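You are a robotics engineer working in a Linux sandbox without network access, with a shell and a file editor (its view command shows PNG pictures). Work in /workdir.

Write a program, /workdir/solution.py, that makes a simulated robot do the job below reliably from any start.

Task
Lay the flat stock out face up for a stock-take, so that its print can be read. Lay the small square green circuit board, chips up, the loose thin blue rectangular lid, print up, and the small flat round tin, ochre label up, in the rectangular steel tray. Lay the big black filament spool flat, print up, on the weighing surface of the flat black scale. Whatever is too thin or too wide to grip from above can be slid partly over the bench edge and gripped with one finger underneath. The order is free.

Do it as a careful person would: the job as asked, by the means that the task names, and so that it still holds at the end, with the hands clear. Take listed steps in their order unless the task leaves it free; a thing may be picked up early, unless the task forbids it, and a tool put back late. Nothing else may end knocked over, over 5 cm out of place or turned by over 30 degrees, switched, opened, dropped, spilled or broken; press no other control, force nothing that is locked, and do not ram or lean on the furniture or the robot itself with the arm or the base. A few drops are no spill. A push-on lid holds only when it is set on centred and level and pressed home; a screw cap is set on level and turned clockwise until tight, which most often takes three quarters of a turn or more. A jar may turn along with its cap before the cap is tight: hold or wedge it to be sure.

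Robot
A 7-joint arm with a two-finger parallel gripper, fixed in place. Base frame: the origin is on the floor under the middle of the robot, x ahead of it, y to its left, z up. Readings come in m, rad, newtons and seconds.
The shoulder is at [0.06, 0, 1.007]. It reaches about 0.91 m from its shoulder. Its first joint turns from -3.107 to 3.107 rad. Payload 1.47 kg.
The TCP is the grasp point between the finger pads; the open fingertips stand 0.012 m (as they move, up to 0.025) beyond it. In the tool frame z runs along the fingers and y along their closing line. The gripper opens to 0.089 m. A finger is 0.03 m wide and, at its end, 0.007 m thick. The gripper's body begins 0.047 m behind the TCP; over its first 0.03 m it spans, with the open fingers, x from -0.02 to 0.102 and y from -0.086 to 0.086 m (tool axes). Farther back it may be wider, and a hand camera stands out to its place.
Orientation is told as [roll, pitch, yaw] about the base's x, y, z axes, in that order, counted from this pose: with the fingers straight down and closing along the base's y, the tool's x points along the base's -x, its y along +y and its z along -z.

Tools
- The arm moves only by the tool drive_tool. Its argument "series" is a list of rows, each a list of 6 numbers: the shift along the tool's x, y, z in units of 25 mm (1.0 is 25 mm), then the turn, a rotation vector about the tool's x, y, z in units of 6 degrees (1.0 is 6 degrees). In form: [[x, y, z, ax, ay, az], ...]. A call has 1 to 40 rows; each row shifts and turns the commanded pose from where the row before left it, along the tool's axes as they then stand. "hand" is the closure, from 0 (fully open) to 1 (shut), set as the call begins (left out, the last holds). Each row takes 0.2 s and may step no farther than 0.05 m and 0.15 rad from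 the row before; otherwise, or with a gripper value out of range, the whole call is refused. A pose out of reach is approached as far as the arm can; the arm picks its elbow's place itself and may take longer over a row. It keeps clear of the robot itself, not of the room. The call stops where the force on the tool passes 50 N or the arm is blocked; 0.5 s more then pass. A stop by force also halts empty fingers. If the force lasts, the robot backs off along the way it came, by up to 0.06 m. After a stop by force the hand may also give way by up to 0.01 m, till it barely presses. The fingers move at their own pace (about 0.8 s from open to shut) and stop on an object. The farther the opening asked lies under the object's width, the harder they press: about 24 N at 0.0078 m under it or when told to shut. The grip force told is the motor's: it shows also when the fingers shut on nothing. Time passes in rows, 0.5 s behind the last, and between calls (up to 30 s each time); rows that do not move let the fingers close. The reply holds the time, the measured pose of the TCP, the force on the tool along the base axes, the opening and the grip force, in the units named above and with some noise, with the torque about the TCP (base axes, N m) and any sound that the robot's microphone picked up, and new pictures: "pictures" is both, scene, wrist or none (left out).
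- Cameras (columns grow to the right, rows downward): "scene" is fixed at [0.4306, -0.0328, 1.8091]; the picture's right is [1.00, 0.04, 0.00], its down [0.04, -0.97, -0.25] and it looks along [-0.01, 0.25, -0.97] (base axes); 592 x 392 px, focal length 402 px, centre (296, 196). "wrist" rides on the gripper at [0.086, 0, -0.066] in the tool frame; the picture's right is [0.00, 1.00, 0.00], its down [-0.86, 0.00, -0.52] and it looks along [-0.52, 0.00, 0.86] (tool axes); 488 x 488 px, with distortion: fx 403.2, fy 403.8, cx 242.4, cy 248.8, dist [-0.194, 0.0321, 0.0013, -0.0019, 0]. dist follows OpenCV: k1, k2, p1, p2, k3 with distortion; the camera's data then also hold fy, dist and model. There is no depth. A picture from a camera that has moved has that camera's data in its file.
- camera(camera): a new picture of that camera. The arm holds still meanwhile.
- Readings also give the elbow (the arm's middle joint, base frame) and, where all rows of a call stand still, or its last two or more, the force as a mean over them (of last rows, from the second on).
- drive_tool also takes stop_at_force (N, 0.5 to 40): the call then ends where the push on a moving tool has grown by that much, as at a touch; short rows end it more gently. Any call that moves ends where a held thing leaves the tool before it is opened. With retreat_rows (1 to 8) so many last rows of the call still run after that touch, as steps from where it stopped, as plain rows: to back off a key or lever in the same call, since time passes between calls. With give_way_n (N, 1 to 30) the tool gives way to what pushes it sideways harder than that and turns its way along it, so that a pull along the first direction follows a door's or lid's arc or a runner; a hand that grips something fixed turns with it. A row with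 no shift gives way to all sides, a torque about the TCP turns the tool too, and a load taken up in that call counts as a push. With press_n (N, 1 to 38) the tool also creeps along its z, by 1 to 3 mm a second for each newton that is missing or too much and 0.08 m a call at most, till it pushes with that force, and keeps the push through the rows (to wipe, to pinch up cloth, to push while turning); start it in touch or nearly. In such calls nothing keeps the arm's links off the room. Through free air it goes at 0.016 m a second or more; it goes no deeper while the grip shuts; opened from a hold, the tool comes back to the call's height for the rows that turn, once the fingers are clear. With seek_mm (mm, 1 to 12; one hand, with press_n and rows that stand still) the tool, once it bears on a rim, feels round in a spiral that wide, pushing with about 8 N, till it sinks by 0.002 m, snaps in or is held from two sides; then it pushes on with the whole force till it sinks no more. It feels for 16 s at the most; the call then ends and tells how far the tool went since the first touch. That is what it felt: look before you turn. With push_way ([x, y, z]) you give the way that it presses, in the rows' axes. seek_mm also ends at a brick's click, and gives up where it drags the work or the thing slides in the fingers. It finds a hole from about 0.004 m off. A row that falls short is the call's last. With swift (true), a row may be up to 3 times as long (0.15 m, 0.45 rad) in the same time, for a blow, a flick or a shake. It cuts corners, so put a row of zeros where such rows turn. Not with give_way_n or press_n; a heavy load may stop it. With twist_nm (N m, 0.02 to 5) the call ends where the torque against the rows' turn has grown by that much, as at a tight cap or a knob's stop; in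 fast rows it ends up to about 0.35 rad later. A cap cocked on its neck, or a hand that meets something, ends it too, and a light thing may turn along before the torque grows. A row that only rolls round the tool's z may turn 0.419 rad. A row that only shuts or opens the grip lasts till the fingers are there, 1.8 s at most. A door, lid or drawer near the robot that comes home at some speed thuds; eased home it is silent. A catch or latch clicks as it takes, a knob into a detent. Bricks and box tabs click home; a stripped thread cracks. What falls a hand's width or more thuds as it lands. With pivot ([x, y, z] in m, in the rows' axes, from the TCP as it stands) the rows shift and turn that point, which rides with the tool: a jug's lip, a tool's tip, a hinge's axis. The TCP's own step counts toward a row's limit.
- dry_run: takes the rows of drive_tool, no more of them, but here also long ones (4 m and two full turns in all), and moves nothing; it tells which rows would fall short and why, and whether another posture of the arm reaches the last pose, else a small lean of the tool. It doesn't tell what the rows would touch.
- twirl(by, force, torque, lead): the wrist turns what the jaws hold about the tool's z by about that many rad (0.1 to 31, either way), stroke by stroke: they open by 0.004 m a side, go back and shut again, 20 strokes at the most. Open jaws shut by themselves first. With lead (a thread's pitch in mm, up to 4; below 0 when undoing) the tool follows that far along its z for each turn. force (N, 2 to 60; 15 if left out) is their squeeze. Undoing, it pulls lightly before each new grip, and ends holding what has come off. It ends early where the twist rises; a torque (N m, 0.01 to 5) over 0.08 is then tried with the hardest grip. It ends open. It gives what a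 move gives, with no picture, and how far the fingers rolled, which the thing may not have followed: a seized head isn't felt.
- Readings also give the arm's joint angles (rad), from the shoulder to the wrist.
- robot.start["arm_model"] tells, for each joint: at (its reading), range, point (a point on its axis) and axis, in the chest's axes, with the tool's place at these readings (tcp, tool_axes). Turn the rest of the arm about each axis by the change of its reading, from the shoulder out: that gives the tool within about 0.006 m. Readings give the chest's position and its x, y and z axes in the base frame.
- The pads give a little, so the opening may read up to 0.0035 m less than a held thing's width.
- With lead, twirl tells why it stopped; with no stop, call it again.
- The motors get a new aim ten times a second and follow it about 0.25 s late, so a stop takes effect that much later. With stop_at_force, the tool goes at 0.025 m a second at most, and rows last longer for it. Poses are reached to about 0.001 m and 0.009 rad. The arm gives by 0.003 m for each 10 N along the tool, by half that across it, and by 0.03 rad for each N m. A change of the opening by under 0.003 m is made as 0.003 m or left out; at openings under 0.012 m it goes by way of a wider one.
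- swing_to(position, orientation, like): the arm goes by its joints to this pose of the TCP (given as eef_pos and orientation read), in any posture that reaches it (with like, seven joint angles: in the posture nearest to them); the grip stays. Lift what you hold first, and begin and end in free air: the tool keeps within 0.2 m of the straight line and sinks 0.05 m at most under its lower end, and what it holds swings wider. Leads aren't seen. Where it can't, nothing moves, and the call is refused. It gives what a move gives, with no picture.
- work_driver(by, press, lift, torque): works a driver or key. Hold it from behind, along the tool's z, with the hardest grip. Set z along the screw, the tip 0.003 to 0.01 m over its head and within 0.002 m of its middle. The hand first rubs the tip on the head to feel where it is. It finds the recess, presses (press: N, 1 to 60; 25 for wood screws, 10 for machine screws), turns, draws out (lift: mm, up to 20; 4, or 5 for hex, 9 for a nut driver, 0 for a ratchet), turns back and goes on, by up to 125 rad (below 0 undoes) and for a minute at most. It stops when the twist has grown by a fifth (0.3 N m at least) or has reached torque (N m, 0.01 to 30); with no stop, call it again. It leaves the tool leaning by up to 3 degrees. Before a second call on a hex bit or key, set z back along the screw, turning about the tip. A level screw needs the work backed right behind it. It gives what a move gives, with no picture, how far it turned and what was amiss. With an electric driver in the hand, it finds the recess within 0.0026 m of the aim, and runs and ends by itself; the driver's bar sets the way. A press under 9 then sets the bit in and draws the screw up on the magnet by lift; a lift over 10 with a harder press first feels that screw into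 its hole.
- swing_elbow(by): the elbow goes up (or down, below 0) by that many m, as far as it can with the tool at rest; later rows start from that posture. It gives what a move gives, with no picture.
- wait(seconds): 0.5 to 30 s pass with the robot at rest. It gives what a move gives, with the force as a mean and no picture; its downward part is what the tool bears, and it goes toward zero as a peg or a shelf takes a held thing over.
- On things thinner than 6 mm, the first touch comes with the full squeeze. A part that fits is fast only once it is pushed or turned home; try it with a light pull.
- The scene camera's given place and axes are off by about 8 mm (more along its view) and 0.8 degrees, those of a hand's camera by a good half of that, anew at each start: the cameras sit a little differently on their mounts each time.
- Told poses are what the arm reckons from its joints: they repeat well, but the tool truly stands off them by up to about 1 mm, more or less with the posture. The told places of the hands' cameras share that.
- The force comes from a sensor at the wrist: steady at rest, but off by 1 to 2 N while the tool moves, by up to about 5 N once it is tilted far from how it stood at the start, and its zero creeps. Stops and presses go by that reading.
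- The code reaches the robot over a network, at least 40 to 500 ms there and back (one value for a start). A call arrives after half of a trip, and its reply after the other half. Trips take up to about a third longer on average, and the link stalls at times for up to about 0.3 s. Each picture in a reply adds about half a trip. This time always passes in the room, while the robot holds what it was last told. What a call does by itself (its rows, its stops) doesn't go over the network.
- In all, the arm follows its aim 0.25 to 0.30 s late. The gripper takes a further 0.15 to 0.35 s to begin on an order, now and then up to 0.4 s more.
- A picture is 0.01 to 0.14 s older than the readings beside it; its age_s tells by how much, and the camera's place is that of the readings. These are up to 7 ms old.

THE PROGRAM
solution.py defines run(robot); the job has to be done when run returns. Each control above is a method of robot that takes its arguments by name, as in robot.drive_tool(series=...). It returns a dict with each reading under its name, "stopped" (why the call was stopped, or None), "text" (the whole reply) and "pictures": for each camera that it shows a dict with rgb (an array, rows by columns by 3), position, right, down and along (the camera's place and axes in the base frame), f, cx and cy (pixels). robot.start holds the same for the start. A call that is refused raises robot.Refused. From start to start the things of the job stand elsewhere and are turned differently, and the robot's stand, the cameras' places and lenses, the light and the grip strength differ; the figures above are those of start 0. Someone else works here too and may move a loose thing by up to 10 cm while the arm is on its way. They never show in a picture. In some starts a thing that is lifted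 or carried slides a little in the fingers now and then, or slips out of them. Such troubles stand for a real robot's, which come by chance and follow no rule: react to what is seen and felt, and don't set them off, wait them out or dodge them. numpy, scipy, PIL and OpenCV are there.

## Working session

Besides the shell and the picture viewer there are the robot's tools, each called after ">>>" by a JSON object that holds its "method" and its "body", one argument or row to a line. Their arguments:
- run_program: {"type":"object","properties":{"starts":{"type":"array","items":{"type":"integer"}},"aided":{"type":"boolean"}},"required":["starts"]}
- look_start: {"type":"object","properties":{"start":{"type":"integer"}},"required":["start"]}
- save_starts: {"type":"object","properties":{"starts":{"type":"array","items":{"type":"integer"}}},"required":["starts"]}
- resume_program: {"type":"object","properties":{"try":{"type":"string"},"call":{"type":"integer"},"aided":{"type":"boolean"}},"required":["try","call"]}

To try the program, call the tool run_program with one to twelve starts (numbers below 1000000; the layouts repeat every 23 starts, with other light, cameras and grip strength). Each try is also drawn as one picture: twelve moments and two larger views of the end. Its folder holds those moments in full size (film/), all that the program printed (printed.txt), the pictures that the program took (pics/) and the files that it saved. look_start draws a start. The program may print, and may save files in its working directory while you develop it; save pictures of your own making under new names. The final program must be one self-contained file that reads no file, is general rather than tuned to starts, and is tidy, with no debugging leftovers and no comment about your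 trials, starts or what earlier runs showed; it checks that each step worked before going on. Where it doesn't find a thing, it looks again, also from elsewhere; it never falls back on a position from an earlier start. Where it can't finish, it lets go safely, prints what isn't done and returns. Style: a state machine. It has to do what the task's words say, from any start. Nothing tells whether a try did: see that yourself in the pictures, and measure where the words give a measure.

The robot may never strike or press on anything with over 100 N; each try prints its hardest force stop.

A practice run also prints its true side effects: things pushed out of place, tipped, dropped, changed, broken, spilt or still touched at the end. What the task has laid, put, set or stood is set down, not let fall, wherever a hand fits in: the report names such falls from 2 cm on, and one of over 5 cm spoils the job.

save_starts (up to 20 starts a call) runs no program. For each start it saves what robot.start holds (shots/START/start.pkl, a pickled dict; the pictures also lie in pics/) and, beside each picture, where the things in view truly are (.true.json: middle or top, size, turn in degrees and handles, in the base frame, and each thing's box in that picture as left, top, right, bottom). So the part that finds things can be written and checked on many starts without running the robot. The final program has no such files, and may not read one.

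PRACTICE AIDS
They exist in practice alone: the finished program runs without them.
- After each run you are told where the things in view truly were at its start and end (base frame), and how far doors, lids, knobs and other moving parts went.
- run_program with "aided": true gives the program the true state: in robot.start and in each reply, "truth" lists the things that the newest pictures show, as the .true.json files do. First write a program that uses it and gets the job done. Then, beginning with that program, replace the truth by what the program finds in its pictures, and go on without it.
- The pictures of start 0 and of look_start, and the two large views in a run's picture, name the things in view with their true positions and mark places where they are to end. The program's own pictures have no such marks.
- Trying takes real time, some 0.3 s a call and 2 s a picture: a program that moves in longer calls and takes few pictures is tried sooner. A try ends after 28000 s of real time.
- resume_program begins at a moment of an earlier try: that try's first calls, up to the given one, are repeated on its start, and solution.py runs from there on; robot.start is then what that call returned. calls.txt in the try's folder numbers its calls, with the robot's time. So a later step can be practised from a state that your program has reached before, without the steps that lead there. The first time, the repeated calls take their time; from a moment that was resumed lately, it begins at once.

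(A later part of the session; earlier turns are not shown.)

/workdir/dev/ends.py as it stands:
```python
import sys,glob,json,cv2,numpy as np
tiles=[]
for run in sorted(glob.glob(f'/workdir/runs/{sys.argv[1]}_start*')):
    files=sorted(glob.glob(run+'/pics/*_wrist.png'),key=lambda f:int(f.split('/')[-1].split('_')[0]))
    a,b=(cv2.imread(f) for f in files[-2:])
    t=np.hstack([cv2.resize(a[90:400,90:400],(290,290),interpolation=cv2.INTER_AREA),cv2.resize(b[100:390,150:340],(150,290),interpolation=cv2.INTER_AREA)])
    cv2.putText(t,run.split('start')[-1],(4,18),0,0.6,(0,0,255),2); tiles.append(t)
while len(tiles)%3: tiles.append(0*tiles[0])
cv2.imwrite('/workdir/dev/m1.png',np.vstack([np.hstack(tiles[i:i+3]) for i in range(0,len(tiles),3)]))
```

View /workdir/dev/m1.png

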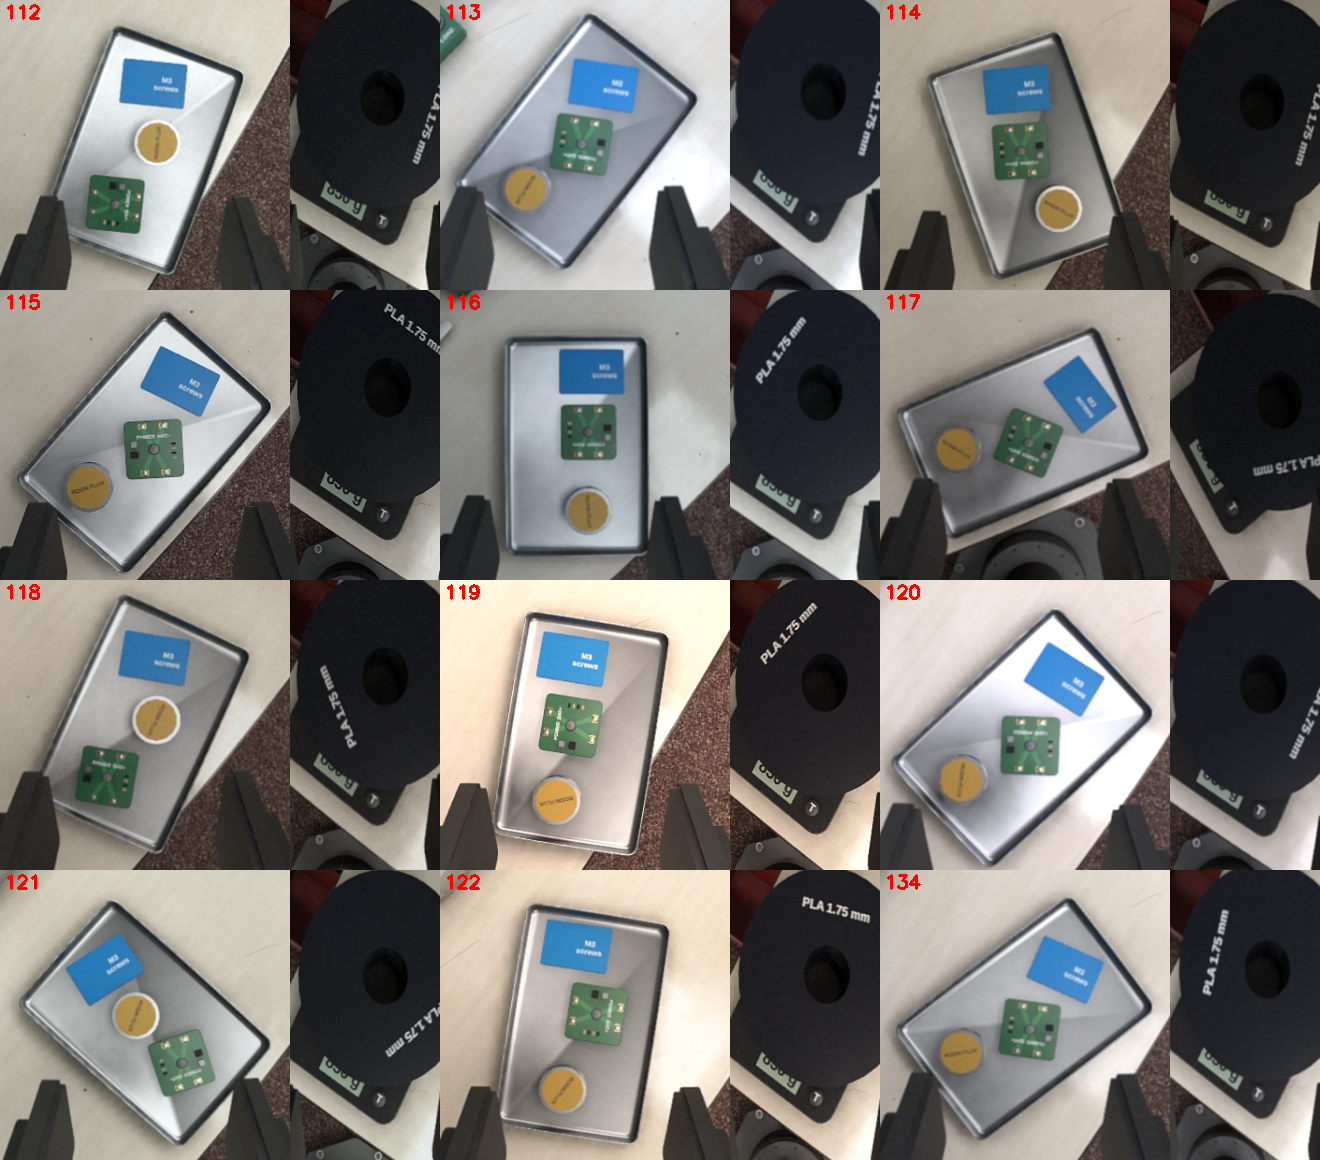

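>>> {"method": "run_program", "body": {
  "starts": [123,124,125,126,127,128,129,130,131,132,133,140],
  "aided": false
}}

```text
start 123: the program ran to its end; ended at 259 s after 133 calls; force stops 0; side effects: none; picture: runs/034_start123/film.png
truly, at the start (base frame, m): power board middle [0.706, 0.181, 0.765], turned -66.0 degrees; steel charging tray middle [0.784, -0.019, 0.767], turned 77.0 degrees; screw box lid middle [0.551, 0.142, 0.761], turned -45.0 degrees; flux tin middle [0.62, 0.144, 0.767], turned -16.0 degrees; black filament spool middle [0.397, 0.31, 0.79], turned -152.0 degrees; kitchen scale pan top [0.271, 0.533, 0.778], turned -45.0 degrees
truly, at the end (base frame, m): power board middle [0.796, -0.066, 0.769], turned -103.0 degrees; steel charging tray middle [0.784, -0.019, 0.767], turned 77.0 degrees; screw box lid middle [0.825, 0.024, 0.765], turned -103.0 degrees; flux tin middle [0.769, 0.03, 0.771], turned -73.0 degrees; black filament spool middle [0.274, 0.536, 0.808], turned -154.0 degrees; kitchen scale pan top [0.271, 0.533, 0.778], turned -45.0 degrees; flux remover button middle [0.325, 0.686, 0.893], slid to -0.0 (shut 0.0, open 0.003); kitchen scale tare button middle [0.236, 0.42, 0.779], slid to -0.0 (shut 0.0, open 0.002); kitchen scale middle [0.258, 0.52, 0.769], turned -45.0 degrees; flux remover can middle [0.325, 0.686, 0.822], turned -45.0 degrees; sponge middle [0.509, 0.552, 0.776]
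truly, parts that move: flux remover button slides from 0 (shut) to 3 (open) mm: -0 at the start, -0 to -0 on the way, -0 at the end; checker load key slides from 0 (shut) to 2 (open) mm: -0 at the start, -0 to -0 on the way, -0 at the end; kitchen scale tare button slides from 0 (shut) to 2 (open) mm: -0 at the start, -0 to -0 on the way, -0 at the end; thrust stand arm key slides from 0 (shut) to 2 (open) mm: -0 at the start, -0 to -0 on the way, -0 at the end; thrust stand throttle dial turns from 0 (shut) to 180 (open) degrees: 0 at the start, 0 to 0 on the way, 0 at the end; radio throttle stick turns from -25 (shut) to 25 (open) degrees: -25 at the start, -25 to -25 on the way, -25 at the end; radio power key slides from 0 (shut) to 2 (open) mm: -0 at the start, -0 to -0 on the way, -0 at the end; radio roll stick turns from -25 (shut) to 25 (open) degrees: -0 at the start, -0 to -0 on the way, -0 at the end
done: the spool face up in its place, the scale
done: the lid face up in its place, the tray
done: the board face up in its place, the tray
done: the tin face up in its place, the tray

start 124: the program ran to its end; ended at 278 s after 135 calls; force stops 0; side effects: none; picture: runs/034_start124/film.png
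truly, at the start (base frame, m): power board middle [0.748, -0.027, 0.765], turned 165.0 degrees; steel charging tray middle [0.797, -0.249, 0.767], turned -138.0 degrees; screw box lid middle [0.516, 0.036, 0.761], turned -45.0 degrees; flux tin middle [0.53, -0.046, 0.767], turned -159.0 degrees; black filament spool middle [0.403, 0.242, 0.79], turned 118.0 degrees; kitchen scale pan top [0.235, 0.426, 0.778], turned -45.0 degrees; kitchen scale middle [0.223, 0.414, 0.769], turned -45.0 degrees; sponge middle [0.474, 0.446, 0.776]; flux remover can middle [0.29, 0.58, 0.822], turned -45.0 degrees; wire offcut middle [0.53, 0.48, 0.761], turned -25.0 degrees; wire offcut middle [0.556, 0.47, 0.761], turned 85.0 degrees; wire offcut middle [0.446, 0.572, 0.761], turned 30.0 degrees; paint brush middle [0.604, 0.308, 0.768], turned -45.0 degrees; soldering iron middle [0.49, 0.614, 0.796], turned -45.0 degrees; iron rest middle [0.493, 0.61, 0.782], turned -45.0 degrees
truly, at the end (base frame, m): power board middle [0.778, -0.285, 0.769], turned 161.0 degrees; steel charging tray middle [0.797, -0.249, 0.767], turned -138.0 degrees; screw box lid middle [0.854, -0.238, 0.765], turned -139.0 degrees; flux tin middle [0.814, -0.201, 0.771], turned 175.0 degrees; black filament spool middle [0.237, 0.431, 0.808], turned 118.0 degrees; kitchen scale pan top [0.235, 0.426, 0.778], turned -45.0 degrees; flux remover button middle [0.29, 0.58, 0.893], slid to -0.0 (shut 0.0, open 0.003); kitchen scale tare button middle [0.201, 0.314, 0.779], slid to -0.0 (shut 0.0, open 0.002); kitchen scale middle [0.223, 0.414, 0.769], turned -45.0 degrees; flux remover can middle [0.29, 0.58, 0.822], turned -45.0 degrees; sponge middle [0.474, 0.446, 0.776]
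truly, parts that move: flux remover button slides from 0 (shut) to 3 (open) mm: -0 at the start, -0 to -0 on the way, -0 at the end; thrust stand throttle dial turns from 0 (shut) to 180 (open) degrees: 0 at the start, 0 to 0 on the way, 0 at the end; thrust stand arm key slides from 0 (shut) to 2 (open) mm: -0 at the start, -0 to -0 on the way, -0 at the end; kitchen scale tare button slides from 0 (shut) to 2 (open) mm: -0 at the start, -0 to -0 on the way, -0 at the end; radio roll stick turns from -25 (shut) to 25 (open) degrees: -0 at the start, -0 to -0 on the way, -0 at the end; tape drawer slides from 0 (shut) to 320 (open) mm: 0 at the start, 0 to 0 on the way, 0 at the end; tool drawer slides from 0 (shut) to 320 (open) mm: 0 at the start, 0 to 0 on the way, 0 at the end; checker load key slides from 0 (shut) to 2 (open) mm: -0 at the start, -0 to -0 on the way, -0 at the end
done: the spool face up in its place, the scale
done: the lid face up in its place, the tray
done: the board face up in its place, the tray
done: the tin face up in its place, the tray

start 125: the program ran to its end; ended at 403 s after 180 calls; force stops 0; side effects: none; picture: runs/034_start125/film.png
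truly, at the start (base frame, m): power board middle [0.655, 0.151, 0.765], turned -103.0 degrees; steel charging tray middle [0.827, -0.161, 0.767], turned 127.0 degrees; screw box lid middle [0.516, 0.106, 0.761], turned -45.0 degrees; flux tin middle [0.686, 0.398, 0.767], turned -29.0 degrees; black filament spool middle [0.387, 0.273, 0.79], turned 159.0 degrees; kitchen scale pan top [0.235, 0.497, 0.778], turned -45.0 degrees; paint brush middle [0.604, 0.379, 0.768], turned -45.0 degrees; white propeller middle [0.703, 0.209, 0.769], turned -45.0 degrees; sponge middle [0.474, 0.516, 0.776]
truly, at the end (base frame, m): power board middle [0.82, -0.167, 0.769], turned -98.0 degrees; steel charging tray middle [0.828, -0.161, 0.767], turned 127.0 degrees; screw box lid middle [0.874, -0.201, 0.765], turned -129.0 degrees; flux tin middle [0.799, -0.106, 0.771], turned -128.0 degrees; black filament spool middle [0.239, 0.5, 0.808], turned 159.0 degrees; kitchen scale pan top [0.235, 0.497, 0.778], turned -45.0 degrees; flux remover button middle [0.29, 0.651, 0.893], slid to -0.0 (shut 0.0, open 0.003); kitchen scale tare button middle [0.201, 0.385, 0.779], slid to -0.0 (shut 0.0, open 0.002); kitchen scale middle [0.223, 0.484, 0.769], turned -45.0 degrees; flux remover can middle [0.29, 0.651, 0.822], turned -45.0 degrees; sponge middle [0.474, 0.516, 0.776]
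truly, parts that move: flux remover button slides from 0 (shut) to 3 (open) mm: -0 at the start, -0 to -0 on the way, -0 at the end; thrust stand throttle dial turns from 0 (shut) to 180 (open) degrees: 0 at the start, 0 to 0 on the way, 0 at the end; thrust stand arm key slides from 0 (shut) to 2 (open) mm: -0 at the start, -0 to -0 on the way, -0 at the end; kitchen scale tare button slides from 0 (shut) to 2 (open) mm: -0 at the start, -0 to -0 on the way, -0 at the end; radio throttle stick turns from -25 (shut) to 25 (open) degrees: -25 at the start, -25 to -25 on the way, -25 at the end; radio roll stick turns from -25 (shut) to 25 (open) degrees: -0 at the start, -0 to -0 on the way, -0 at the end; checker load key slides from 0 (shut) to 2 (open) mm: -0 at the start, -0 to -0 on the way, -0 at the end; radio power key slides from 0 (shut) to 2 (open) mm: -0 at the start, -0 to -0 on the way, -0 at the end
lid, carry: stopped in row 15: the held thing left the tool; the commanded pose is now the measured one
done: the spool face up in its place, the scale
done: the lid face up in its place, the tray
done: the board face up in its place, the tray
done: the tin face up in its place, the tray

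start 126: the program ran to its end; ended at 255 s after 138 calls; force stops 0; side effects: none; picture: runs/034_start126/film.png
truly, at the start (base frame, m): power board middle [0.554, 0.268, 0.765], turned -55.0 degrees; steel charging tray middle [0.751, -0.124, 0.767], turned 35.0 degrees; screw box lid middle [0.481, 0.142, 0.761], turned -45.0 degrees; flux tin middle [0.559, 0.145, 0.767], turned 52.0 degrees; black filament spool middle [0.353, 0.358, 0.79], turned -68.0 degrees; kitchen scale pan top [0.2, 0.533, 0.778], turned -45.0 degrees
truly, at the end (base frame, m): power board middle [0.701, -0.148, 0.769], turned -55.0 degrees; steel charging tray middle [0.751, -0.124, 0.767], turned 35.0 degrees; screw box lid middle [0.804, -0.103, 0.765], turned -86.0 degrees; flux tin middle [0.754, -0.128, 0.771], turned 33.0 degrees; black filament spool middle [0.201, 0.535, 0.808], turned -70.0 degrees; kitchen scale pan top [0.2, 0.533, 0.778], turned -45.0 degrees; flux remover button middle [0.254, 0.686, 0.893], slid to -0.0 (shut 0.0, open 0.003); kitchen scale tare button middle [0.165, 0.42, 0.779], slid to -0.0 (shut 0.0, open 0.002); kitchen scale middle [0.187, 0.52, 0.769], turned -45.0 degrees; flux remover can middle [0.254, 0.686, 0.822], turned -45.0 degrees; sponge middle [0.438, 0.552, 0.776]
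truly, parts that move: flux remover button slides from 0 (shut) to 3 (open) mm: -0 at the start, -0 to -0 on the way, -0 at the end; kitchen scale tare button slides from 0 (shut) to 2 (open) mm: -0 at the start, -0 to -0 on the way, -0 at the end; thrust stand throttle dial turns from 0 (shut) to 180 (open) degrees: 0 at the start, 0 to 0 on the way, 0 at the end; thrust stand arm key slides from 0 (shut) to 2 (open) mm: -0 at the start, -0 to -0 on the way, -0 at the end; checker load key slides from 0 (shut) to 2 (open) mm: -0 at the start, -0 to -0 on the way, -0 at the end; radio throttle stick turns from -25 (shut) to 25 (open) degrees: -25 at the start, -25 to -25 on the way, -25 at the end; radio roll stick turns from -25 (shut) to 25 (open) degrees: -0 at the start, -0 to -0 on the way, -0 at the end; radio power key slides from 0 (shut) to 2 (open) mm: -0 at the start, -0 to -0 on the way, -0 at the end
done: the spool face up in its place, the scale
done: the lid face up in its place, the tray
done: the board face up in its place, the tray
done: the tin face up in its place, the tray

start 127: the program ran to its end; ended at 260 s after 145 calls; force stops 0; side effects: none; picture: runs/034_start127/film.png
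truly, at the start (base frame, m): power board middle [0.752, 0.261, 0.765], turned 175.0 degrees; steel charging tray middle [0.769, -0.061, 0.767], turned 174.0 degrees; screw box lid middle [0.516, 0.106, 0.761], turned -45.0 degrees; flux tin middle [0.553, 0.197, 0.767], turned -165.0 degrees; black filament spool middle [0.412, 0.302, 0.79], turned 26.0 degrees; kitchen scale pan top [0.235, 0.497, 0.778], turned -45.0 degrees; white propeller middle [0.703, 0.209, 0.769], turned -45.0 degrees
truly, at the end (base frame, m): power board middle [0.781, -0.052, 0.769], turned 174.0 degrees; steel charging tray middle [0.769, -0.061, 0.767], turned 174.0 degrees; screw box lid middle [0.836, -0.054, 0.765], turned -95.0 degrees; flux tin middle [0.709, -0.046, 0.771], turned 145.0 degrees; black filament spool middle [0.235, 0.501, 0.808], turned 27.0 degrees; kitchen scale pan top [0.235, 0.497, 0.778], turned -45.0 degrees; flux remover button middle [0.29, 0.651, 0.893], slid to -0.0 (shut 0.0, open 0.003); kitchen scale tare button middle [0.201, 0.385, 0.779], slid to -0.0 (shut 0.0, open 0.002); kitchen scale middle [0.223, 0.484, 0.769], turned -45.0 degrees; flux remover can middle [0.29, 0.651, 0.822], turned -45.0 degrees; sponge middle [0.474, 0.516, 0.776]
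truly, parts that move: flux remover button slides from 0 (shut) to 3 (open) mm: -0 at the start, -0 to -0 on the way, -0 at the end; thrust stand throttle dial turns from 0 (shut) to 180 (open) degrees: 0 at the start, 0 to 0 on the way, 0 at the end; thrust stand arm key slides from 0 (shut) to 2 (open) mm: -0 at the start, -0 to -0 on the way, -0 at the end; kitchen scale tare button slides from 0 (shut) to 2 (open) mm: -0 at the start, -0 to -0 on the way, -0 at the end; radio throttle stick turns from -25 (shut) to 25 (open) degrees: -25 at the start, -25 to -25 on the way, -25 at the end; checker load key slides from 0 (shut) to 2 (open) mm: -0 at the start, -0 to -0 on the way, -0 at the end; tool drawer slides from 0 (shut) to 320 (open) mm: 0 at the start, 0 to 0 on the way, 0 at the end; tape drawer slides from 0 (shut) to 320 (open) mm: 0 at the start, 0 to 0 on the way, 0 at the end
spool, grip: it has moved
done: the spool face up in its place, the scale
done: the lid face up in its place, the tray
done: the board face up in its place, the tray
done: the tin face up in its place, the tray

start 128: the program ran to its end; ended at 283 s after 133 calls; force stops 0; side effects: none; picture: runs/034_start128/film.png
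truly, at the start (base frame, m): power board middle [0.817, 0.072, 0.765], turned 140.0 degrees; steel charging tray middle [0.866, -0.067, 0.767], turned -143.0 degrees; screw box lid middle [0.587, 0.106, 0.761], turned -45.0 degrees; flux tin middle [0.698, 0.19, 0.767], turned -60.0 degrees; black filament spool middle [0.444, 0.314, 0.79], turned -125.0 degrees; kitchen scale pan top [0.306, 0.497, 0.778], turned -45.0 degrees; kitchen scale tare button middle [0.271, 0.385, 0.779], slid to -0.0 (shut 0.0, open 0.002); kitchen scale middle [0.293, 0.484, 0.769], turned -45.0 degrees; flux remover can middle [0.36, 0.651, 0.822], turned -45.0 degrees; sponge middle [0.544, 0.516, 0.776]; tape drawer middle [0.413, 0.406, 0.627], slid to 0.0 (shut 0.0, open 0.32)
truly, at the end (base frame, m): power board middle [0.829, -0.109, 0.769], turned -143.0 degrees; steel charging tray middle [0.866, -0.067, 0.767], turned -143.0 degrees; screw box lid middle [0.91, -0.022, 0.765], turned -68.0 degrees; flux tin middle [0.867, -0.056, 0.771], turned -60.0 degrees; black filament spool middle [0.309, 0.501, 0.808], turned -125.0 degrees; kitchen scale pan top [0.306, 0.497, 0.778], turned -45.0 degrees; flux remover button middle [0.36, 0.651, 0.893], slid to -0.0 (shut 0.0, open 0.003); kitchen scale tare button middle [0.271, 0.385, 0.779], slid to -0.0 (shut 0.0, open 0.002); kitchen scale middle [0.293, 0.484, 0.769], turned -45.0 degrees; flux remover can middle [0.36, 0.651, 0.822], turned -45.0 degrees; sponge middle [0.544, 0.516, 0.776]
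truly, parts that move: kitchen scale tare button slides from 0 (shut) to 2 (open) mm: -0 at the start, -0 to -0 on the way, -0 at the end; tape drawer slides from 0 (shut) to 320 (open) mm: 0 at the start, 0 to 0 on the way, 0 at the end; flux remover button slides from 0 (shut) to 3 (open) mm: -0 at the start, -0 to -0 on the way, -0 at the end; thrust stand throttle dial turns from 0 (shut) to 180 (open) degrees: 0 at the start, 0 to 0 on the way, 0 at the end; thrust stand arm key slides from 0 (shut) to 2 (open) mm: -0 at the start, -0 to -0 on the way, -0 at the end; radio throttle stick turns from -25 (shut) to 25 (open) degrees: -25 at the start, -25 to -25 on the way, -25 at the end; radio arm key slides from 0 (shut) to 2 (open) mm: -0 at the start, -0 to -0 on the way, -0 at the end; checker load key slides from 0 (shut) to 2 (open) mm: -0 at the start, -0 to -0 on the way, -0 at the end
done: the spool face up in its place, the scale
done: the lid face up in its place, the tray
done: the board face up in its place, the tray
done: the tin face up in its place, the tray

start 129: the program ran to its end; ended at 330 s after 174 calls; force stops 0; side effects: none; picture: runs/034_start129/film.png
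truly, at the start (base frame, m): power board middle [0.782, 0.276, 0.765], turned -5.0 degrees; steel charging tray middle [0.756, -0.081, 0.767], turned 106.0 degrees; screw box lid middle [0.516, 0.106, 0.761], turned -45.0 degrees; flux tin middle [0.612, 0.152, 0.767], turned -14.0 degrees; black filament spool middle [0.41, 0.334, 0.79], turned 54.0 degrees; kitchen scale pan top [0.235, 0.497, 0.778], turned -45.0 degrees
truly, at the end (base frame, m): power board middle [0.783, -0.113, 0.769], turned -14.0 degrees; steel charging tray middle [0.756, -0.081, 0.767], turned 106.0 degrees; screw box lid middle [0.773, -0.025, 0.765], turned -74.0 degrees; flux tin middle [0.72, -0.045, 0.771], turned 25.0 degrees; black filament spool middle [0.237, 0.5, 0.808], turned 53.0 degrees; kitchen scale pan top [0.235, 0.497, 0.778], turned -45.0 degrees; flux remover button middle [0.29, 0.651, 0.893], slid to -0.0 (shut 0.0, open 0.003); kitchen scale tare button middle [0.201, 0.385, 0.779], slid to -0.0 (shut 0.0, open 0.002); kitchen scale middle [0.223, 0.484, 0.769], turned -45.0 degrees; flux remover can middle [0.29, 0.651, 0.822], turned -45.0 degrees; sponge middle [0.474, 0.516, 0.776]
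truly, parts that move: flux remover button slides from 0 (shut) to 3 (open) mm: -0 at the start, -0 to -0 on the way, -0 at the end; thrust stand throttle dial turns from 0 (shut) to 180 (open) degrees: 0 at the start, 0 to 0 on the way, 0 at the end; thrust stand arm key slides from 0 (shut) to 2 (open) mm: -0 at the start, -0 to -0 on the way, -0 at the end; kitchen scale tare button slides from 0 (shut) to 2 (open) mm: -0 at the start, -0 to -0 on the way, -0 at the end; radio throttle stick turns from -25 (shut) to 25 (open) degrees: -25 at the start, -25 to -25 on the way, -25 at the end; checker load key slides from 0 (shut) to 2 (open) mm: -0 at the start, -0 to -0 on the way, -0 at the end; tool drawer slides from 0 (shut) to 320 (open) mm: 0 at the start, 0 to 0 on the way, 0 at the end; tape drawer slides from 0 (shut) to 320 (open) mm: 0 at the start, 0 to 0 on the way, 0 at the end
lid, carry: stopped in row 10: the held thing left the tool; the commanded pose is now the measured one
done: the spool face up in its place, the scale
done: the lid face up in its place, the tray
done: the board face up in its place, the tray
done: the tin face up in its place, the tray

start 130: the program ran to its end; ended at 313 s after 145 calls; force stops 0; side effects: none; picture: runs/034_start130/film.png
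truly, at the start (base frame, m): power board middle [0.768, -0.049, 0.765], turned -23.0 degrees; steel charging tray middle [0.622, -0.07, 0.767], turned -45.0 degrees; screw box lid middle [0.481, 0.071, 0.761], turned -45.0 degrees; flux tin middle [0.617, 0.108, 0.767], turned -46.0 degrees; black filament spool middle [0.415, 0.258, 0.79], turned -135.0 degrees; kitchen scale pan top [0.2, 0.462, 0.778], turned -45.0 degrees; kitchen scale tare button middle [0.165, 0.349, 0.779], slid to -0.0 (shut 0.0, open 0.002); kitchen scale middle [0.187, 0.449, 0.769], turned -45.0 degrees; sponge middle [0.438, 0.481, 0.776]; tape drawer middle [0.307, 0.371, 0.627], slid to 0.0 (shut 0.0, open 0.32); paint brush middle [0.569, 0.343, 0.768], turned -45.0 degrees; wire offcut middle [0.41, 0.608, 0.761], turned 30.0 degrees
truly, at the end (base frame, m): power board middle [0.619, -0.071, 0.769], turned -105.0 degrees; steel charging tray middle [0.622, -0.071, 0.767], turned -45.0 degrees; screw box lid middle [0.671, -0.102, 0.765], turned -120.0 degrees; flux tin middle [0.574, -0.034, 0.771], turned -45.0 degrees; black filament spool middle [0.202, 0.466, 0.808], turned -134.0 degrees; kitchen scale pan top [0.2, 0.462, 0.778], turned -45.0 degrees; flux remover button middle [0.254, 0.615, 0.893], slid to -0.0 (shut 0.0, open 0.003); kitchen scale tare button middle [0.165, 0.349, 0.779], slid to -0.0 (shut 0.0, open 0.002); kitchen scale middle [0.187, 0.449, 0.769], turned -45.0 degrees; flux remover can middle [0.254, 0.615, 0.822], turned -45.0 degrees; sponge middle [0.438, 0.481, 0.776]
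truly, parts that move: kitchen scale tare button slides from 0 (shut) to 2 (open) mm: -0 at the start, -0 to -0 on the way, -0 at the end; tape drawer slides from 0 (shut) to 320 (open) mm: 0 at the start, 0 to 0 on the way, 0 at the end; flux remover button slides from 0 (shut) to 3 (open) mm: -0 at the start, -0 to -0 on the way, -0 at the end; thrust stand throttle dial turns from 0 (shut) to 180 (open) degrees: 0 at the start, 0 to 0 on the way, 0 at the end; thrust stand arm key slides from 0 (shut) to 2 (open) mm: -0 at the start, -0 to -0 on the way, -0 at the end; checker load key slides from 0 (shut) to 2 (open) mm: -0 at the start, -0 to -0 on the way, -0 at the end; thrust stand guard turns from 0 (shut) to 95 (open) degrees: -0 at the start, -0 to -0 on the way, -0 at the end; radio throttle stick turns from -25 (shut) to 25 (open) degrees: -25 at the start, -25 to -25 on the way, -25 at the end
spool, grip: it has moved
done: the spool face up in its place, the scale
done: the lid face up in its place, the tray
done: the board face up in its place, the tray
done: the tin face up in its place, the tray

start 131: the program ran to its end; ended at 341 s after 149 calls; force stops 0; side effects: none; picture: runs/034_start131/film.png
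truly, at the start (base frame, m): power board middle [0.689, 0.313, 0.765], turned -88.0 degrees; steel charging tray middle [0.614, 0.018, 0.767], turned 162.0 degrees; screw box lid middle [0.375, 0.177, 0.761], turned -45.0 degrees; flux tin middle [0.529, 0.205, 0.767], turned -99.0 degrees; black filament spool middle [0.262, 0.375, 0.79], turned -74.0 degrees; kitchen scale pan top [0.094, 0.568, 0.778], turned -45.0 degrees; white propeller middle [0.562, 0.279, 0.769], turned -45.0 degrees; paint brush middle [0.463, 0.449, 0.768], turned -45.0 degrees
truly, at the end (base frame, m): power board middle [0.563, 0.04, 0.769], turned 177.0 degrees; steel charging tray middle [0.615, 0.018, 0.767], turned 162.0 degrees; screw box lid middle [0.673, 0.01, 0.765], turned -93.0 degrees; flux tin middle [0.614, 0.006, 0.771], turned -148.0 degrees; black filament spool middle [0.094, 0.572, 0.808], turned -75.0 degrees; kitchen scale pan top [0.094, 0.568, 0.778], turned -45.0 degrees; flux remover button middle [0.148, 0.721, 0.893], slid to -0.0 (shut 0.0, open 0.003); kitchen scale tare button middle [0.059, 0.455, 0.779], slid to -0.0 (shut 0.0, open 0.002); kitchen scale middle [0.081, 0.555, 0.769], turned -45.0 degrees; flux remover can middle [0.148, 0.721, 0.822], turned -45.0 degrees; sponge middle [0.332, 0.587, 0.776]
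truly, parts that move: flux remover button slides from 0 (shut) to 3 (open) mm: -0 at the start, -0 to -0 on the way, -0 at the end; kitchen scale tare button slides from 0 (shut) to 2 (open) mm: -0 at the start, -0 to -0 on the way, -0 at the end; checker load key slides from 0 (shut) to 2 (open) mm: -0 at the start, -0 to -0 on the way, -0 at the end; thrust stand throttle dial turns from 0 (shut) to 180 (open) degrees: 0 at the start, 0 to 0 on the way, 0 at the end; thrust stand arm key slides from 0 (shut) to 2 (open) mm: -0 at the start, -0 to -0 on the way, -0 at the end; radio throttle stick turns from -25 (shut) to 25 (open) degrees: -25 at the start, -25 to -25 on the way, -25 at the end; radio arm key slides from 0 (shut) to 2 (open) mm: -0 at the start, -0 to -0 on the way, -0 at the end; thrust stand guard turns from 0 (shut) to 95 (open) degrees: -0 at the start, -0 to -0 on the way, -0 at the end
spool, grip: it has moved
done: the spool face up in its place, the scale
done: the lid face up in its place, the tray
done: the board face up in its place, the tray
done: the tin face up in its place, the tray

start 132: the program ran to its end; ended at 337 s after 140 calls; force stops 0; side effects: none; picture: runs/034_start132/film.png
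truly, at the start (base frame, m): power board middle [0.609, 0.384, 0.765], turned -76.0 degrees; steel charging tray middle [0.582, 0.056, 0.767], turned -83.0 degrees; screw box lid middle [0.304, 0.248, 0.761], turned -45.0 degrees; flux tin middle [0.354, 0.453, 0.767], turned -63.0 degrees; black filament spool middle [0.148, 0.47, 0.79], turned -42.0 degrees; kitchen scale pan top [0.023, 0.639, 0.778], turned -45.0 degrees; kitchen scale tare button middle [-0.012, 0.526, 0.779], slid to -0.0 (shut 0.0, open 0.002); kitchen scale middle [0.01, 0.626, 0.769], turned -45.0 degrees; flux remover can middle [0.077, 0.792, 0.822], turned -45.0 degrees; sponge middle [0.261, 0.658, 0.776]
truly, at the end (base frame, m): power board middle [0.609, 0.016, 0.769], turned -173.0 degrees; steel charging tray middle [0.582, 0.056, 0.767], turned -83.0 degrees; screw box lid middle [0.611, 0.111, 0.765], turned -83.0 degrees; flux tin middle [0.554, 0.098, 0.771], turned -100.0 degrees; black filament spool middle [0.026, 0.644, 0.808], turned -42.0 degrees; kitchen scale pan top [0.023, 0.639, 0.778], turned -45.0 degrees; flux remover button middle [0.077, 0.792, 0.893], slid to -0.0 (shut 0.0, open 0.003); kitchen scale tare button middle [-0.012, 0.526, 0.779], slid to -0.0 (shut 0.0, open 0.002); kitchen scale middle [0.01, 0.626, 0.769], turned -45.0 degrees; flux remover can middle [0.077, 0.792, 0.822], turned -45.0 degrees; sponge middle [0.261, 0.658, 0.776]
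truly, parts that move: kitchen scale tare button slides from 0 (shut) to 2 (open) mm: -0 at the start, -0 to -0 on the way, -0 at the end; checker load key slides from 0 (shut) to 2 (open) mm: -0 at the start, -0 to -0 on the way, -0 at the end; flux remover button slides from 0 (shut) to 3 (open) mm: -0 at the start, -0 to -0 on the way, -0 at the end; radio throttle stick turns from -25 (shut) to 25 (open) degrees: -25 at the start, -25 to -25 on the way, -25 at the end; radio power key slides from 0 (shut) to 2 (open) mm: -0 at the start, -0 to -0 on the way, -0 at the end; charger stop key slides from 0 (shut) to 2 (open) mm: -0 at the start, -0 to -0 on the way, -0 at the end; radio roll stick turns from -25 (shut) to 25 (open) degrees: -0 at the start, -0 to -0 on the way, -0 at the end; thrust stand throttle dial turns from 0 (shut) to 180 (open) degrees: 0 at the start, 0 to 0 on the way, 0 at the end
done: the spool face up in its place, the scale
done: the lid face up in its place, the tray
done: the board face up in its place, the tray
done: the tin face up in its place, the tray

start 133: the program ran to its end; ended at 281 s after 151 calls; force stops 0; side effects: none; picture: runs/034_start133/film.png
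truly, at the start (base frame, m): power board middle [0.644, 0.067, 0.765], turned -59.0 degrees; steel charging tray middle [0.82, -0.146, 0.767], turned -22.0 degrees; screw box lid middle [0.516, 0.106, 0.761], turned -45.0 degrees; flux tin middle [0.415, 0.142, 0.767], turned 92.0 degrees; black filament spool middle [0.395, 0.349, 0.79], turned -37.0 degrees; kitchen scale pan top [0.235, 0.497, 0.778], turned -45.0 degrees; white propeller middle [0.703, 0.209, 0.769], turned -45.0 degrees
truly, at the end (base frame, m): power board middle [0.771, -0.12, 0.769], turned -98.0 degrees; steel charging tray middle [0.82, -0.146, 0.767], turned -22.0 degrees; screw box lid middle [0.886, -0.157, 0.765], turned -113.0 degrees; flux tin middle [0.834, -0.141, 0.771], turned 41.0 degrees; black filament spool middle [0.237, 0.501, 0.808], turned -37.0 degrees; kitchen scale pan top [0.235, 0.497, 0.778], turned -45.0 degrees; flux remover button middle [0.29, 0.651, 0.893], slid to -0.0 (shut 0.0, open 0.003); kitchen scale tare button middle [0.201, 0.385, 0.779], slid to -0.0 (shut 0.0, open 0.002); kitchen scale middle [0.223, 0.484, 0.769], turned -45.0 degrees; flux remover can middle [0.29, 0.651, 0.822], turned -45.0 degrees; sponge middle [0.474, 0.516, 0.776]
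truly, parts that move: flux remover button slides from 0 (shut) to 3 (open) mm: -0 at the start, -0 to -0 on the way, -0 at the end; thrust stand throttle dial turns from 0 (shut) to 180 (open) degrees: 0 at the start, 0 to 0 on the way, 0 at the end; thrust stand arm key slides from 0 (shut) to 2 (open) mm: -0 at the start, -0 to -0 on the way, -0 at the end; kitchen scale tare button slides from 0 (shut) to 2 (open) mm: -0 at the start, -0 to -0 on the way, -0 at the end; radio throttle stick turns from -25 (shut) to 25 (open) degrees: -25 at the start, -25 to -25 on the way, -25 at the end; radio roll stick turns from -25 (shut) to 25 (open) degrees: -0 at the start, -0 to -0 on the way, -0 at the end; checker load key slides from 0 (shut) to 2 (open) mm: -0 at the start, -0 to -0 on the way, -0 at the end; radio power key slides from 0 (shut) to 2 (open) mm: -0 at the start, -0 to -0 on the way, -0 at the end
board, grip: the fingers have not closed on its sides
done: the spool face up in its place, the scale
done: the lid face up in its place, the tray
done: the board face up in its place, the tray
done: the tin face up in its place, the tray

start 140: the program ran to its end; ended at 684 s after 304 calls; force stops 0; side effects: none; picture: runs/034_start140/film.png
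truly, at the start (base frame, m): power board middle [0.753, -0.11, 0.765], turned 59.0 degrees; steel charging tray middle [0.39, -0.14, 0.767], turned -90.0 degrees; screw box lid middle [0.39, 0.06, 0.761], turned -90.0 degrees; flux tin middle [0.728, 0.02, 0.767], turned -53.0 degrees; black filament spool middle [0.415, 0.249, 0.79], turned 154.0 degrees; kitchen scale pan top [0.468, 0.535, 0.778], turned -90.0 degrees; white propeller middle [0.595, 0.0, 0.769], turned -90.0 degrees; paint brush middle [0.645, 0.19, 0.768], turned -90.0 degrees; battery checker middle [0.635, -0.18, 0.774], turned -90.0 degrees; checker load key middle [0.627, -0.215, 0.783], slid to -0.0 (shut 0.0, open 0.002)
truly, at the end (base frame, m): power board middle [0.427, -0.167, 0.769], turned 30.0 degrees; steel charging tray middle [0.432, -0.217, 0.767], turned -90.0 degrees; screw box lid middle [0.458, -0.221, 0.765], turned -58.0 degrees; flux tin middle [0.408, -0.262, 0.771], turned -120.0 degrees; black filament spool middle [0.474, 0.537, 0.808], turned 154.0 degrees; kitchen scale pan top [0.468, 0.535, 0.778], turned -90.0 degrees; flux remover button middle [0.615, 0.605, 0.893], slid to -0.0 (shut 0.0, open 0.003); kitchen scale tare button middle [0.364, 0.48, 0.779], slid to -0.0 (shut 0.0, open 0.002); kitchen scale middle [0.45, 0.535, 0.769], turned -90.0 degrees; flux remover can middle [0.615, 0.605, 0.822], turned -90.0 degrees; sponge middle [0.65, 0.38, 0.776]
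truly, parts that move: checker load key slides from 0 (shut) to 2 (open) mm: -0 at the start, -0 to -0 on the way, -0 at the end; radio throttle stick turns from -25 (shut) to 25 (open) degrees: -25 at the start, -25 to -25 on the way, -25 at the end; kitchen scale tare button slides from 0 (shut) to 2 (open) mm: -0 at the start, -0 to -0 on the way, -0 at the end; flux remover button slides from 0 (shut) to 3 (open) mm: -0 at the start, -0 to -0 on the way, -0 at the end; radio arm key slides from 0 (shut) to 2 (open) mm: -0 at the start, -0 to -0 on the way, -0 at the end; radio power key slides from 0 (shut) to 2 (open) mm: -0 at the start, -0 to -0 on the way, -0 at the end; charger start key slides from 0 (shut) to 2 (open) mm: -0 at the start, -0 to -0 on the way, -0 at the end; charger stop key slides from 0 (shut) to 2 (open) mm: -0 at the start, -0 to -0 on the way, -0 at the end
lid, carry: stopped in row 38: the held thing left the tool; the commanded pose is now the measured one
lid, take_lid: the lid is not where it was
lid, carry: stopped in row 38: the held thing left the tool; the commanded pose is now the measured one
lid, take_lid: the lid is not where it was
lid, take_lid: the lid is not where it was
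done: the spool face up in its place, the scale
done: the lid face up in its place, the tray
done: the board face up in its place, the tray
done: the tin face up in its place, the tray
```

```bash
cd /workdir; python - <<'EOF'
import cv2,glob,numpy as np
rows=[]
for run,sl in (('033_start117',slice(-10,-4)),('033_start120',slice(-16,-10))):
    fs=sorted(glob.glob(f'runs/{run}/pics/*_wrist.png'))[sl]
    rows.append(np.hstack([cv2.resize(cv2.imread(f),(230,230),interpolation=cv2.INTER_AREA) for f in fs]))
cv2.imwrite('dev/m2.png',np.vstack(rows))
EOF
```

```text
(no output)
```

View /workdir/dev/m2.png

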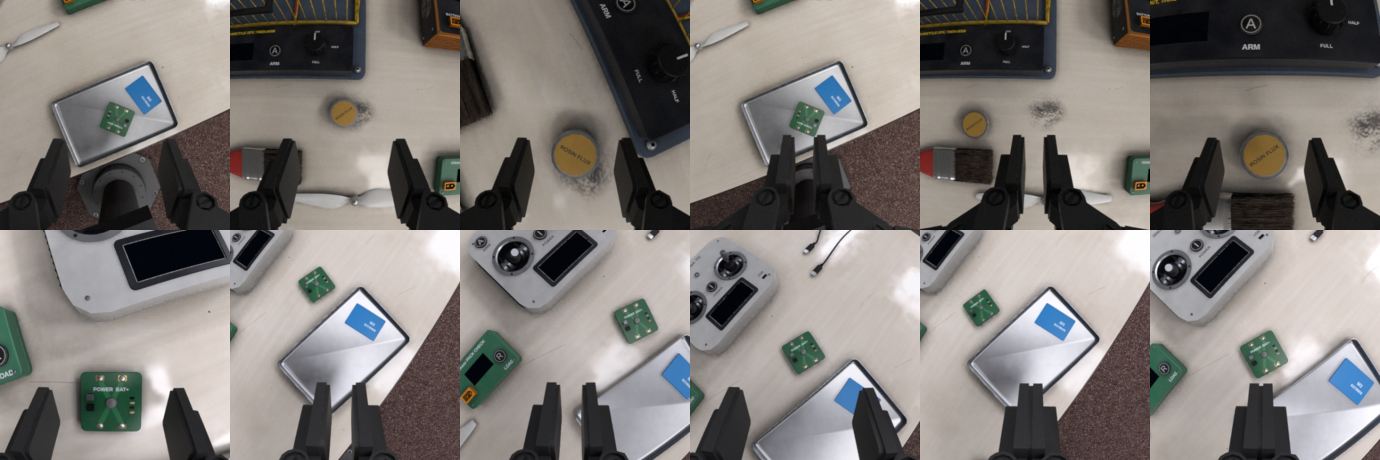

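```bash
cd /workdir && python dev/ends.py 034 && ls runs | tail -30 && ls runs/034_start140 && cat runs/034_start140/printed.txt
```

```text
032_start106
032_start107
032_start108
032_start109
032_start110
032_start111
033_start112
033_start113
033_start114
033_start115
033_start116
033_start117
033_start118
033_start119
033_start120
033_start121
033_start122
033_start134
034_start123
034_start124
034_start125
034_start126
034_start127
034_start128
034_start129
034_start130
034_start131
034_start132
034_start133
034_start140
calls.txt
film
film.png
pics
printed.txt
solution.py
lid, carry: stopped in row 38: the held thing left the tool; the commanded pose is now the measured one
lid, take_lid: the lid is not where it was
lid, carry: stopped in row 38: the held thing left the tool; the commanded pose is now the measured one
lid, take_lid: the lid is not where it was
lid, take_lid: the lid is not where it was
done: the spool face up in its place, the scale
done: the lid face up in its place, the tray
done: the board face up in its place, the tray
done: the tin face up in its place, the tray
```

```bash
cd /workdir && cat solution.py | wc -l && cat runs/034_start140/calls.txt | cut -c1-220
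```

```text
1451
1 3.7 s swing_to
2 3.8 s camera
3 6.2 s swing_to
4 6.2 s camera
5 7.8 s swing_to
6 7.9 s camera
7 11.6 s swing_to
8 11.7 s camera
9 14.1 s swing_to
10 14.2 s camera
11 16.5 s swing_to
12 16.6 s camera
13 20.3 s swing_to
14 20.4 s camera
15 23.9 s swing_to
16 23.9 s camera
17 26.6 s swing_to
18 26.7 s camera
19 52.8 s swing_to
20 52.9 s camera
21 55.0 s swing_to
22 55.1 s camera
23 56.9 s drive_tool
24 60.3 s swing_to
25 62.0 s drive_tool
26 62.0 s dry_run
27 62.1 s camera
28 63.4 s drive_tool
29 66.7 s drive_tool
30 68.9 s drive_tool
31 70.6 s drive_tool
32 73.9 s drive_tool
33 86.1 s drive_tool
34 86.2 s camera
35 89.5 s drive_tool
36 89.6 s camera
37 92.9 s drive_tool
38 95.7 s drive_tool
39 98.1 s drive_tool
40 99.5 s drive_tool
41 103.2 s swing_to
42 103.3 s camera
43 108.7 s swing_to
44 108.7 s camera
45 114.9 s swing_to
46 115.0 s camera
47 120.7 s drive_tool
48 125.5 s swing_to
49 127.4 s drive_tool
50 127.5 s dry_run
51 127.5 s camera
52 128.5 s drive_tool
53 133.7 s drive_tool
54 135.1 s drive_tool
55 135.2 s camera
56 138.1 s drive_tool
57 138.2 s camera
58 141.1 s drive_tool
59 141.2 s camera
60 144.4 s drive_tool
61 144.5 s camera
62 147.4 s drive_tool
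63 147.5 s camera
64 150.5 s drive_tool
65 150.6 s camera
66 152.1 s drive_tool
67 152.2 s camera
68 154.2 s drive_tool
69 156.1 s drive_tool
70 157.9 s swing_to
71 159.3 s drive_tool
72 159.4 s camera
73 164.4 s drive_tool
74 165.5 s drive_tool
75 167.3 s swing_to
76 168.6 s drive_tool
77 168.7 s dry_run
78 171.1 s drive_tool
79 171.2 s camera
80 173.2 s drive_tool
81 175.6 s drive_tool
82 177.8 s drive_tool
83 185.9 s drive_tool
84 187.8 s drive_tool
85 189.0 s drive_tool
86 192.7 s swing_to
87 192.8 s camera
88 195.2 s swing_to
89 195.3 s camera
90 197.0 s swing_to
91 197.1 s camera
92 200.8 s swing_to
93 200.9 s camera
94 202.5 s swing_to
95 202.6 s camera
96 223.3 s swing_to
97 223.4 s camera
98 228.7 s swing_to
99 228.8 s camera
100 233.7 s swing_to
101 233.8 s camera
102 242.9 s swing_to
103 243.0 s camera
104 247.1 s swing_to
105 247.2 s camera
106 250.1 s swing_to
107 250.2 s camera
108 251.8 s swing_to
109 251.9 s camera
110 253.6 s swing_to
111 253.7 s camera
112 279.3 s swing_to
113 279.4 s camera
114 285.8 s swing_to
115 285.9 s camera
116 293.1 s drive_tool
117 296.4 s swing_to
118 298.2 s drive_tool
119 298.3 s dry_run
120 298.4 s camera
121 299.4 s drive_tool
122 304.6 s drive_tool
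123 306.0 s drive_tool
124 306.1 s camera
125 308.9 s drive_tool
126 308.9 s camera
127 311.8 s drive_tool
128 311.9 s camera
129 314.6 s drive_tool
130 314.8 s camera
131 317.5 s drive_tool
132 317.6 s camera
133 320.4 s drive_tool
134 320.4 s camera
135 323.2 s drive_tool
136 323.3 s camera
137 324.4 s drive_tool
138 324.6 s camera
139 325.9 s drive_tool
140 326.0 s camera
141 327.9 s drive_tool
142 329.7 s drive_tool
143 334.0 s swing_to
144 335.2 s drive_tool
145 335.4 s camera
146 339.9 s drive_tool
147 341.0 s drive_tool
148 345.6 s swing_to
149 346.8 s drive_tool
150 346.9 s dry_run
151 349.4 s drive_tool
152 349.5 s camera
153 351.4 s drive_tool
154 353.8 s drive_tool
155 356.1 s drive_tool
156 364.1 s drive_tool
157 366.0 s drive_tool
158 367.2 s drive_tool
159 370.7 s swing_to
160 370.8 s camera
161 373.2 s swing_to
162 373.3 s camera
163 375.7 s swing_to
164 375.8 s camera
165 379.5 s swing_to
166 379.6 s camera
167 382.0 s swing_to
168 382.1 s camera
169 383.7 s swing_to
170 383.8 s camera
171 409.0 s swing_to
172 409.1 s camera
173 414.3 s swing_to
174 415.3 s drive_tool
175 415.4 s camera
176 419.9 s drive_tool
177 420.9 s drive_tool
178 422.6 s swing_to
179 424.5 s drive_tool
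180 424.6 s dry_run
181 424.6 s camera
182 425.6 s drive_tool
183 428.2 s drive_tool
184 430.4 s drive_tool
185 432.0 s drive_tool
186 437.5 s drive_tool
187 437.6 s camera
188 440.3 s drive_tool
189 440.4 s camera
190 443.0 s drive_tool
191 445.5 s drive_tool
192 446.9 s drive_tool
193 448.3 s drive_tool
194 451.5 s swing_to
195 451.6 s camera
196 456.9 s swing_to
197 457.9 s drive_tool
198 458.0 s camera
199 460.7 s drive_tool
200 461.7 s drive_tool
201 464.2 s swing_to
202 466.2 s drive_tool
203 466.3 s dry_run
204 466.4 s camera
205 467.4 s drive_tool
206 469.8 s drive_tool
207 471.8 s drive_tool
208 473.2 s drive_tool
209 479.9 s drive_tool
210 480.0 s camera
211 482.9 s drive_tool
212 483.0 s camera
213 485.1 s drive_tool
214 487.1 s drive_tool
215 488.8 s drive_tool
216 490.2 s drive_tool
217 495.4 s swing_to
218 495.5 s camera
219 501.5 s swing_to
220 501.6 s camera
221 504.2 s swing_to
222 504.3 s camera
223 506.0 s swing_to
224 506.1 s camera
225 508.5 s swing_to
226 508.6 s camera
227 512.3 s swing_to
228 512.4 s camera
229 514.8 s swing_to
230 514.9 s camera
231 529.3 s swing_to
232 529.4 s camera
233 535.0 s swing_to
234 535.1 s camera
235 540.0 s swing_to
236 540.1 s camera
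237 548.0 s swing_to
238 548.1 s camera
239 552.5 s swing_to
240 552.6 s camera
241 555.6 s swing_to
242 555.7 s camera
243 557.5 s swing_to
244 557.6 s camera
245 559.4 s swing_to
246 559.5 s camera
247 576.4 s swing_to
248 576.5 s camera
249 582.4 s swing_to
250 582.5 s camera
251 591.3 s drive_tool
252 592.8 s swing_to
253 594.6 s drive_tool
254 594.7 s dry_run
255 594.8 s camera
256 595.8 s drive_tool
257 601.0 s drive_tool
258 602.4 s drive_tool
259 602.5 s camera
260 605.2 s drive_tool
261 605.3 s camera
262 608.1 s drive_tool
263 608.2 s camera
264 610.9 s drive_tool
265 611.0 s camera
266 613.7 s drive_tool
267 613.8 s camera
268 616.6 s drive_tool
269 616.7 s camera
270 619.4 s drive_tool
271 619.5 s camera
272 621.0 s drive_tool
273 621.1 s camera
274 622.5 s drive_tool
275 622.6 s camera
276 624.6 s drive_tool
277 626.2 s drive_tool
278 630.4 s swing_to
279 631.9 s drive_tool
280 632.0 s camera
281 634.9 s drive_tool
282 636.2 s drive_tool
283 640.2 s swing_to
284 641.5 s drive_tool
285 641.5 s dry_run
286 644.0 s drive_tool
287 644.1 s camera
288 646.0 s drive_tool
289 648.4 s drive_tool
290 650.7 s drive_tool
291 659.3 s drive_tool
292 661.9 s drive_tool
293 662.0 s camera
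294 664.1 s drive_tool
295 664.2 s camera
296 667.2 s drive_tool
297 669.2 s drive_tool
298 671.1 s drive_tool
299 672.7 s drive_tool
300 674.1 s drive_tool
301 678.2 s swing_to
302 678.3 s camera
303 683.7 s swing_to
304 683.8 s camera
```

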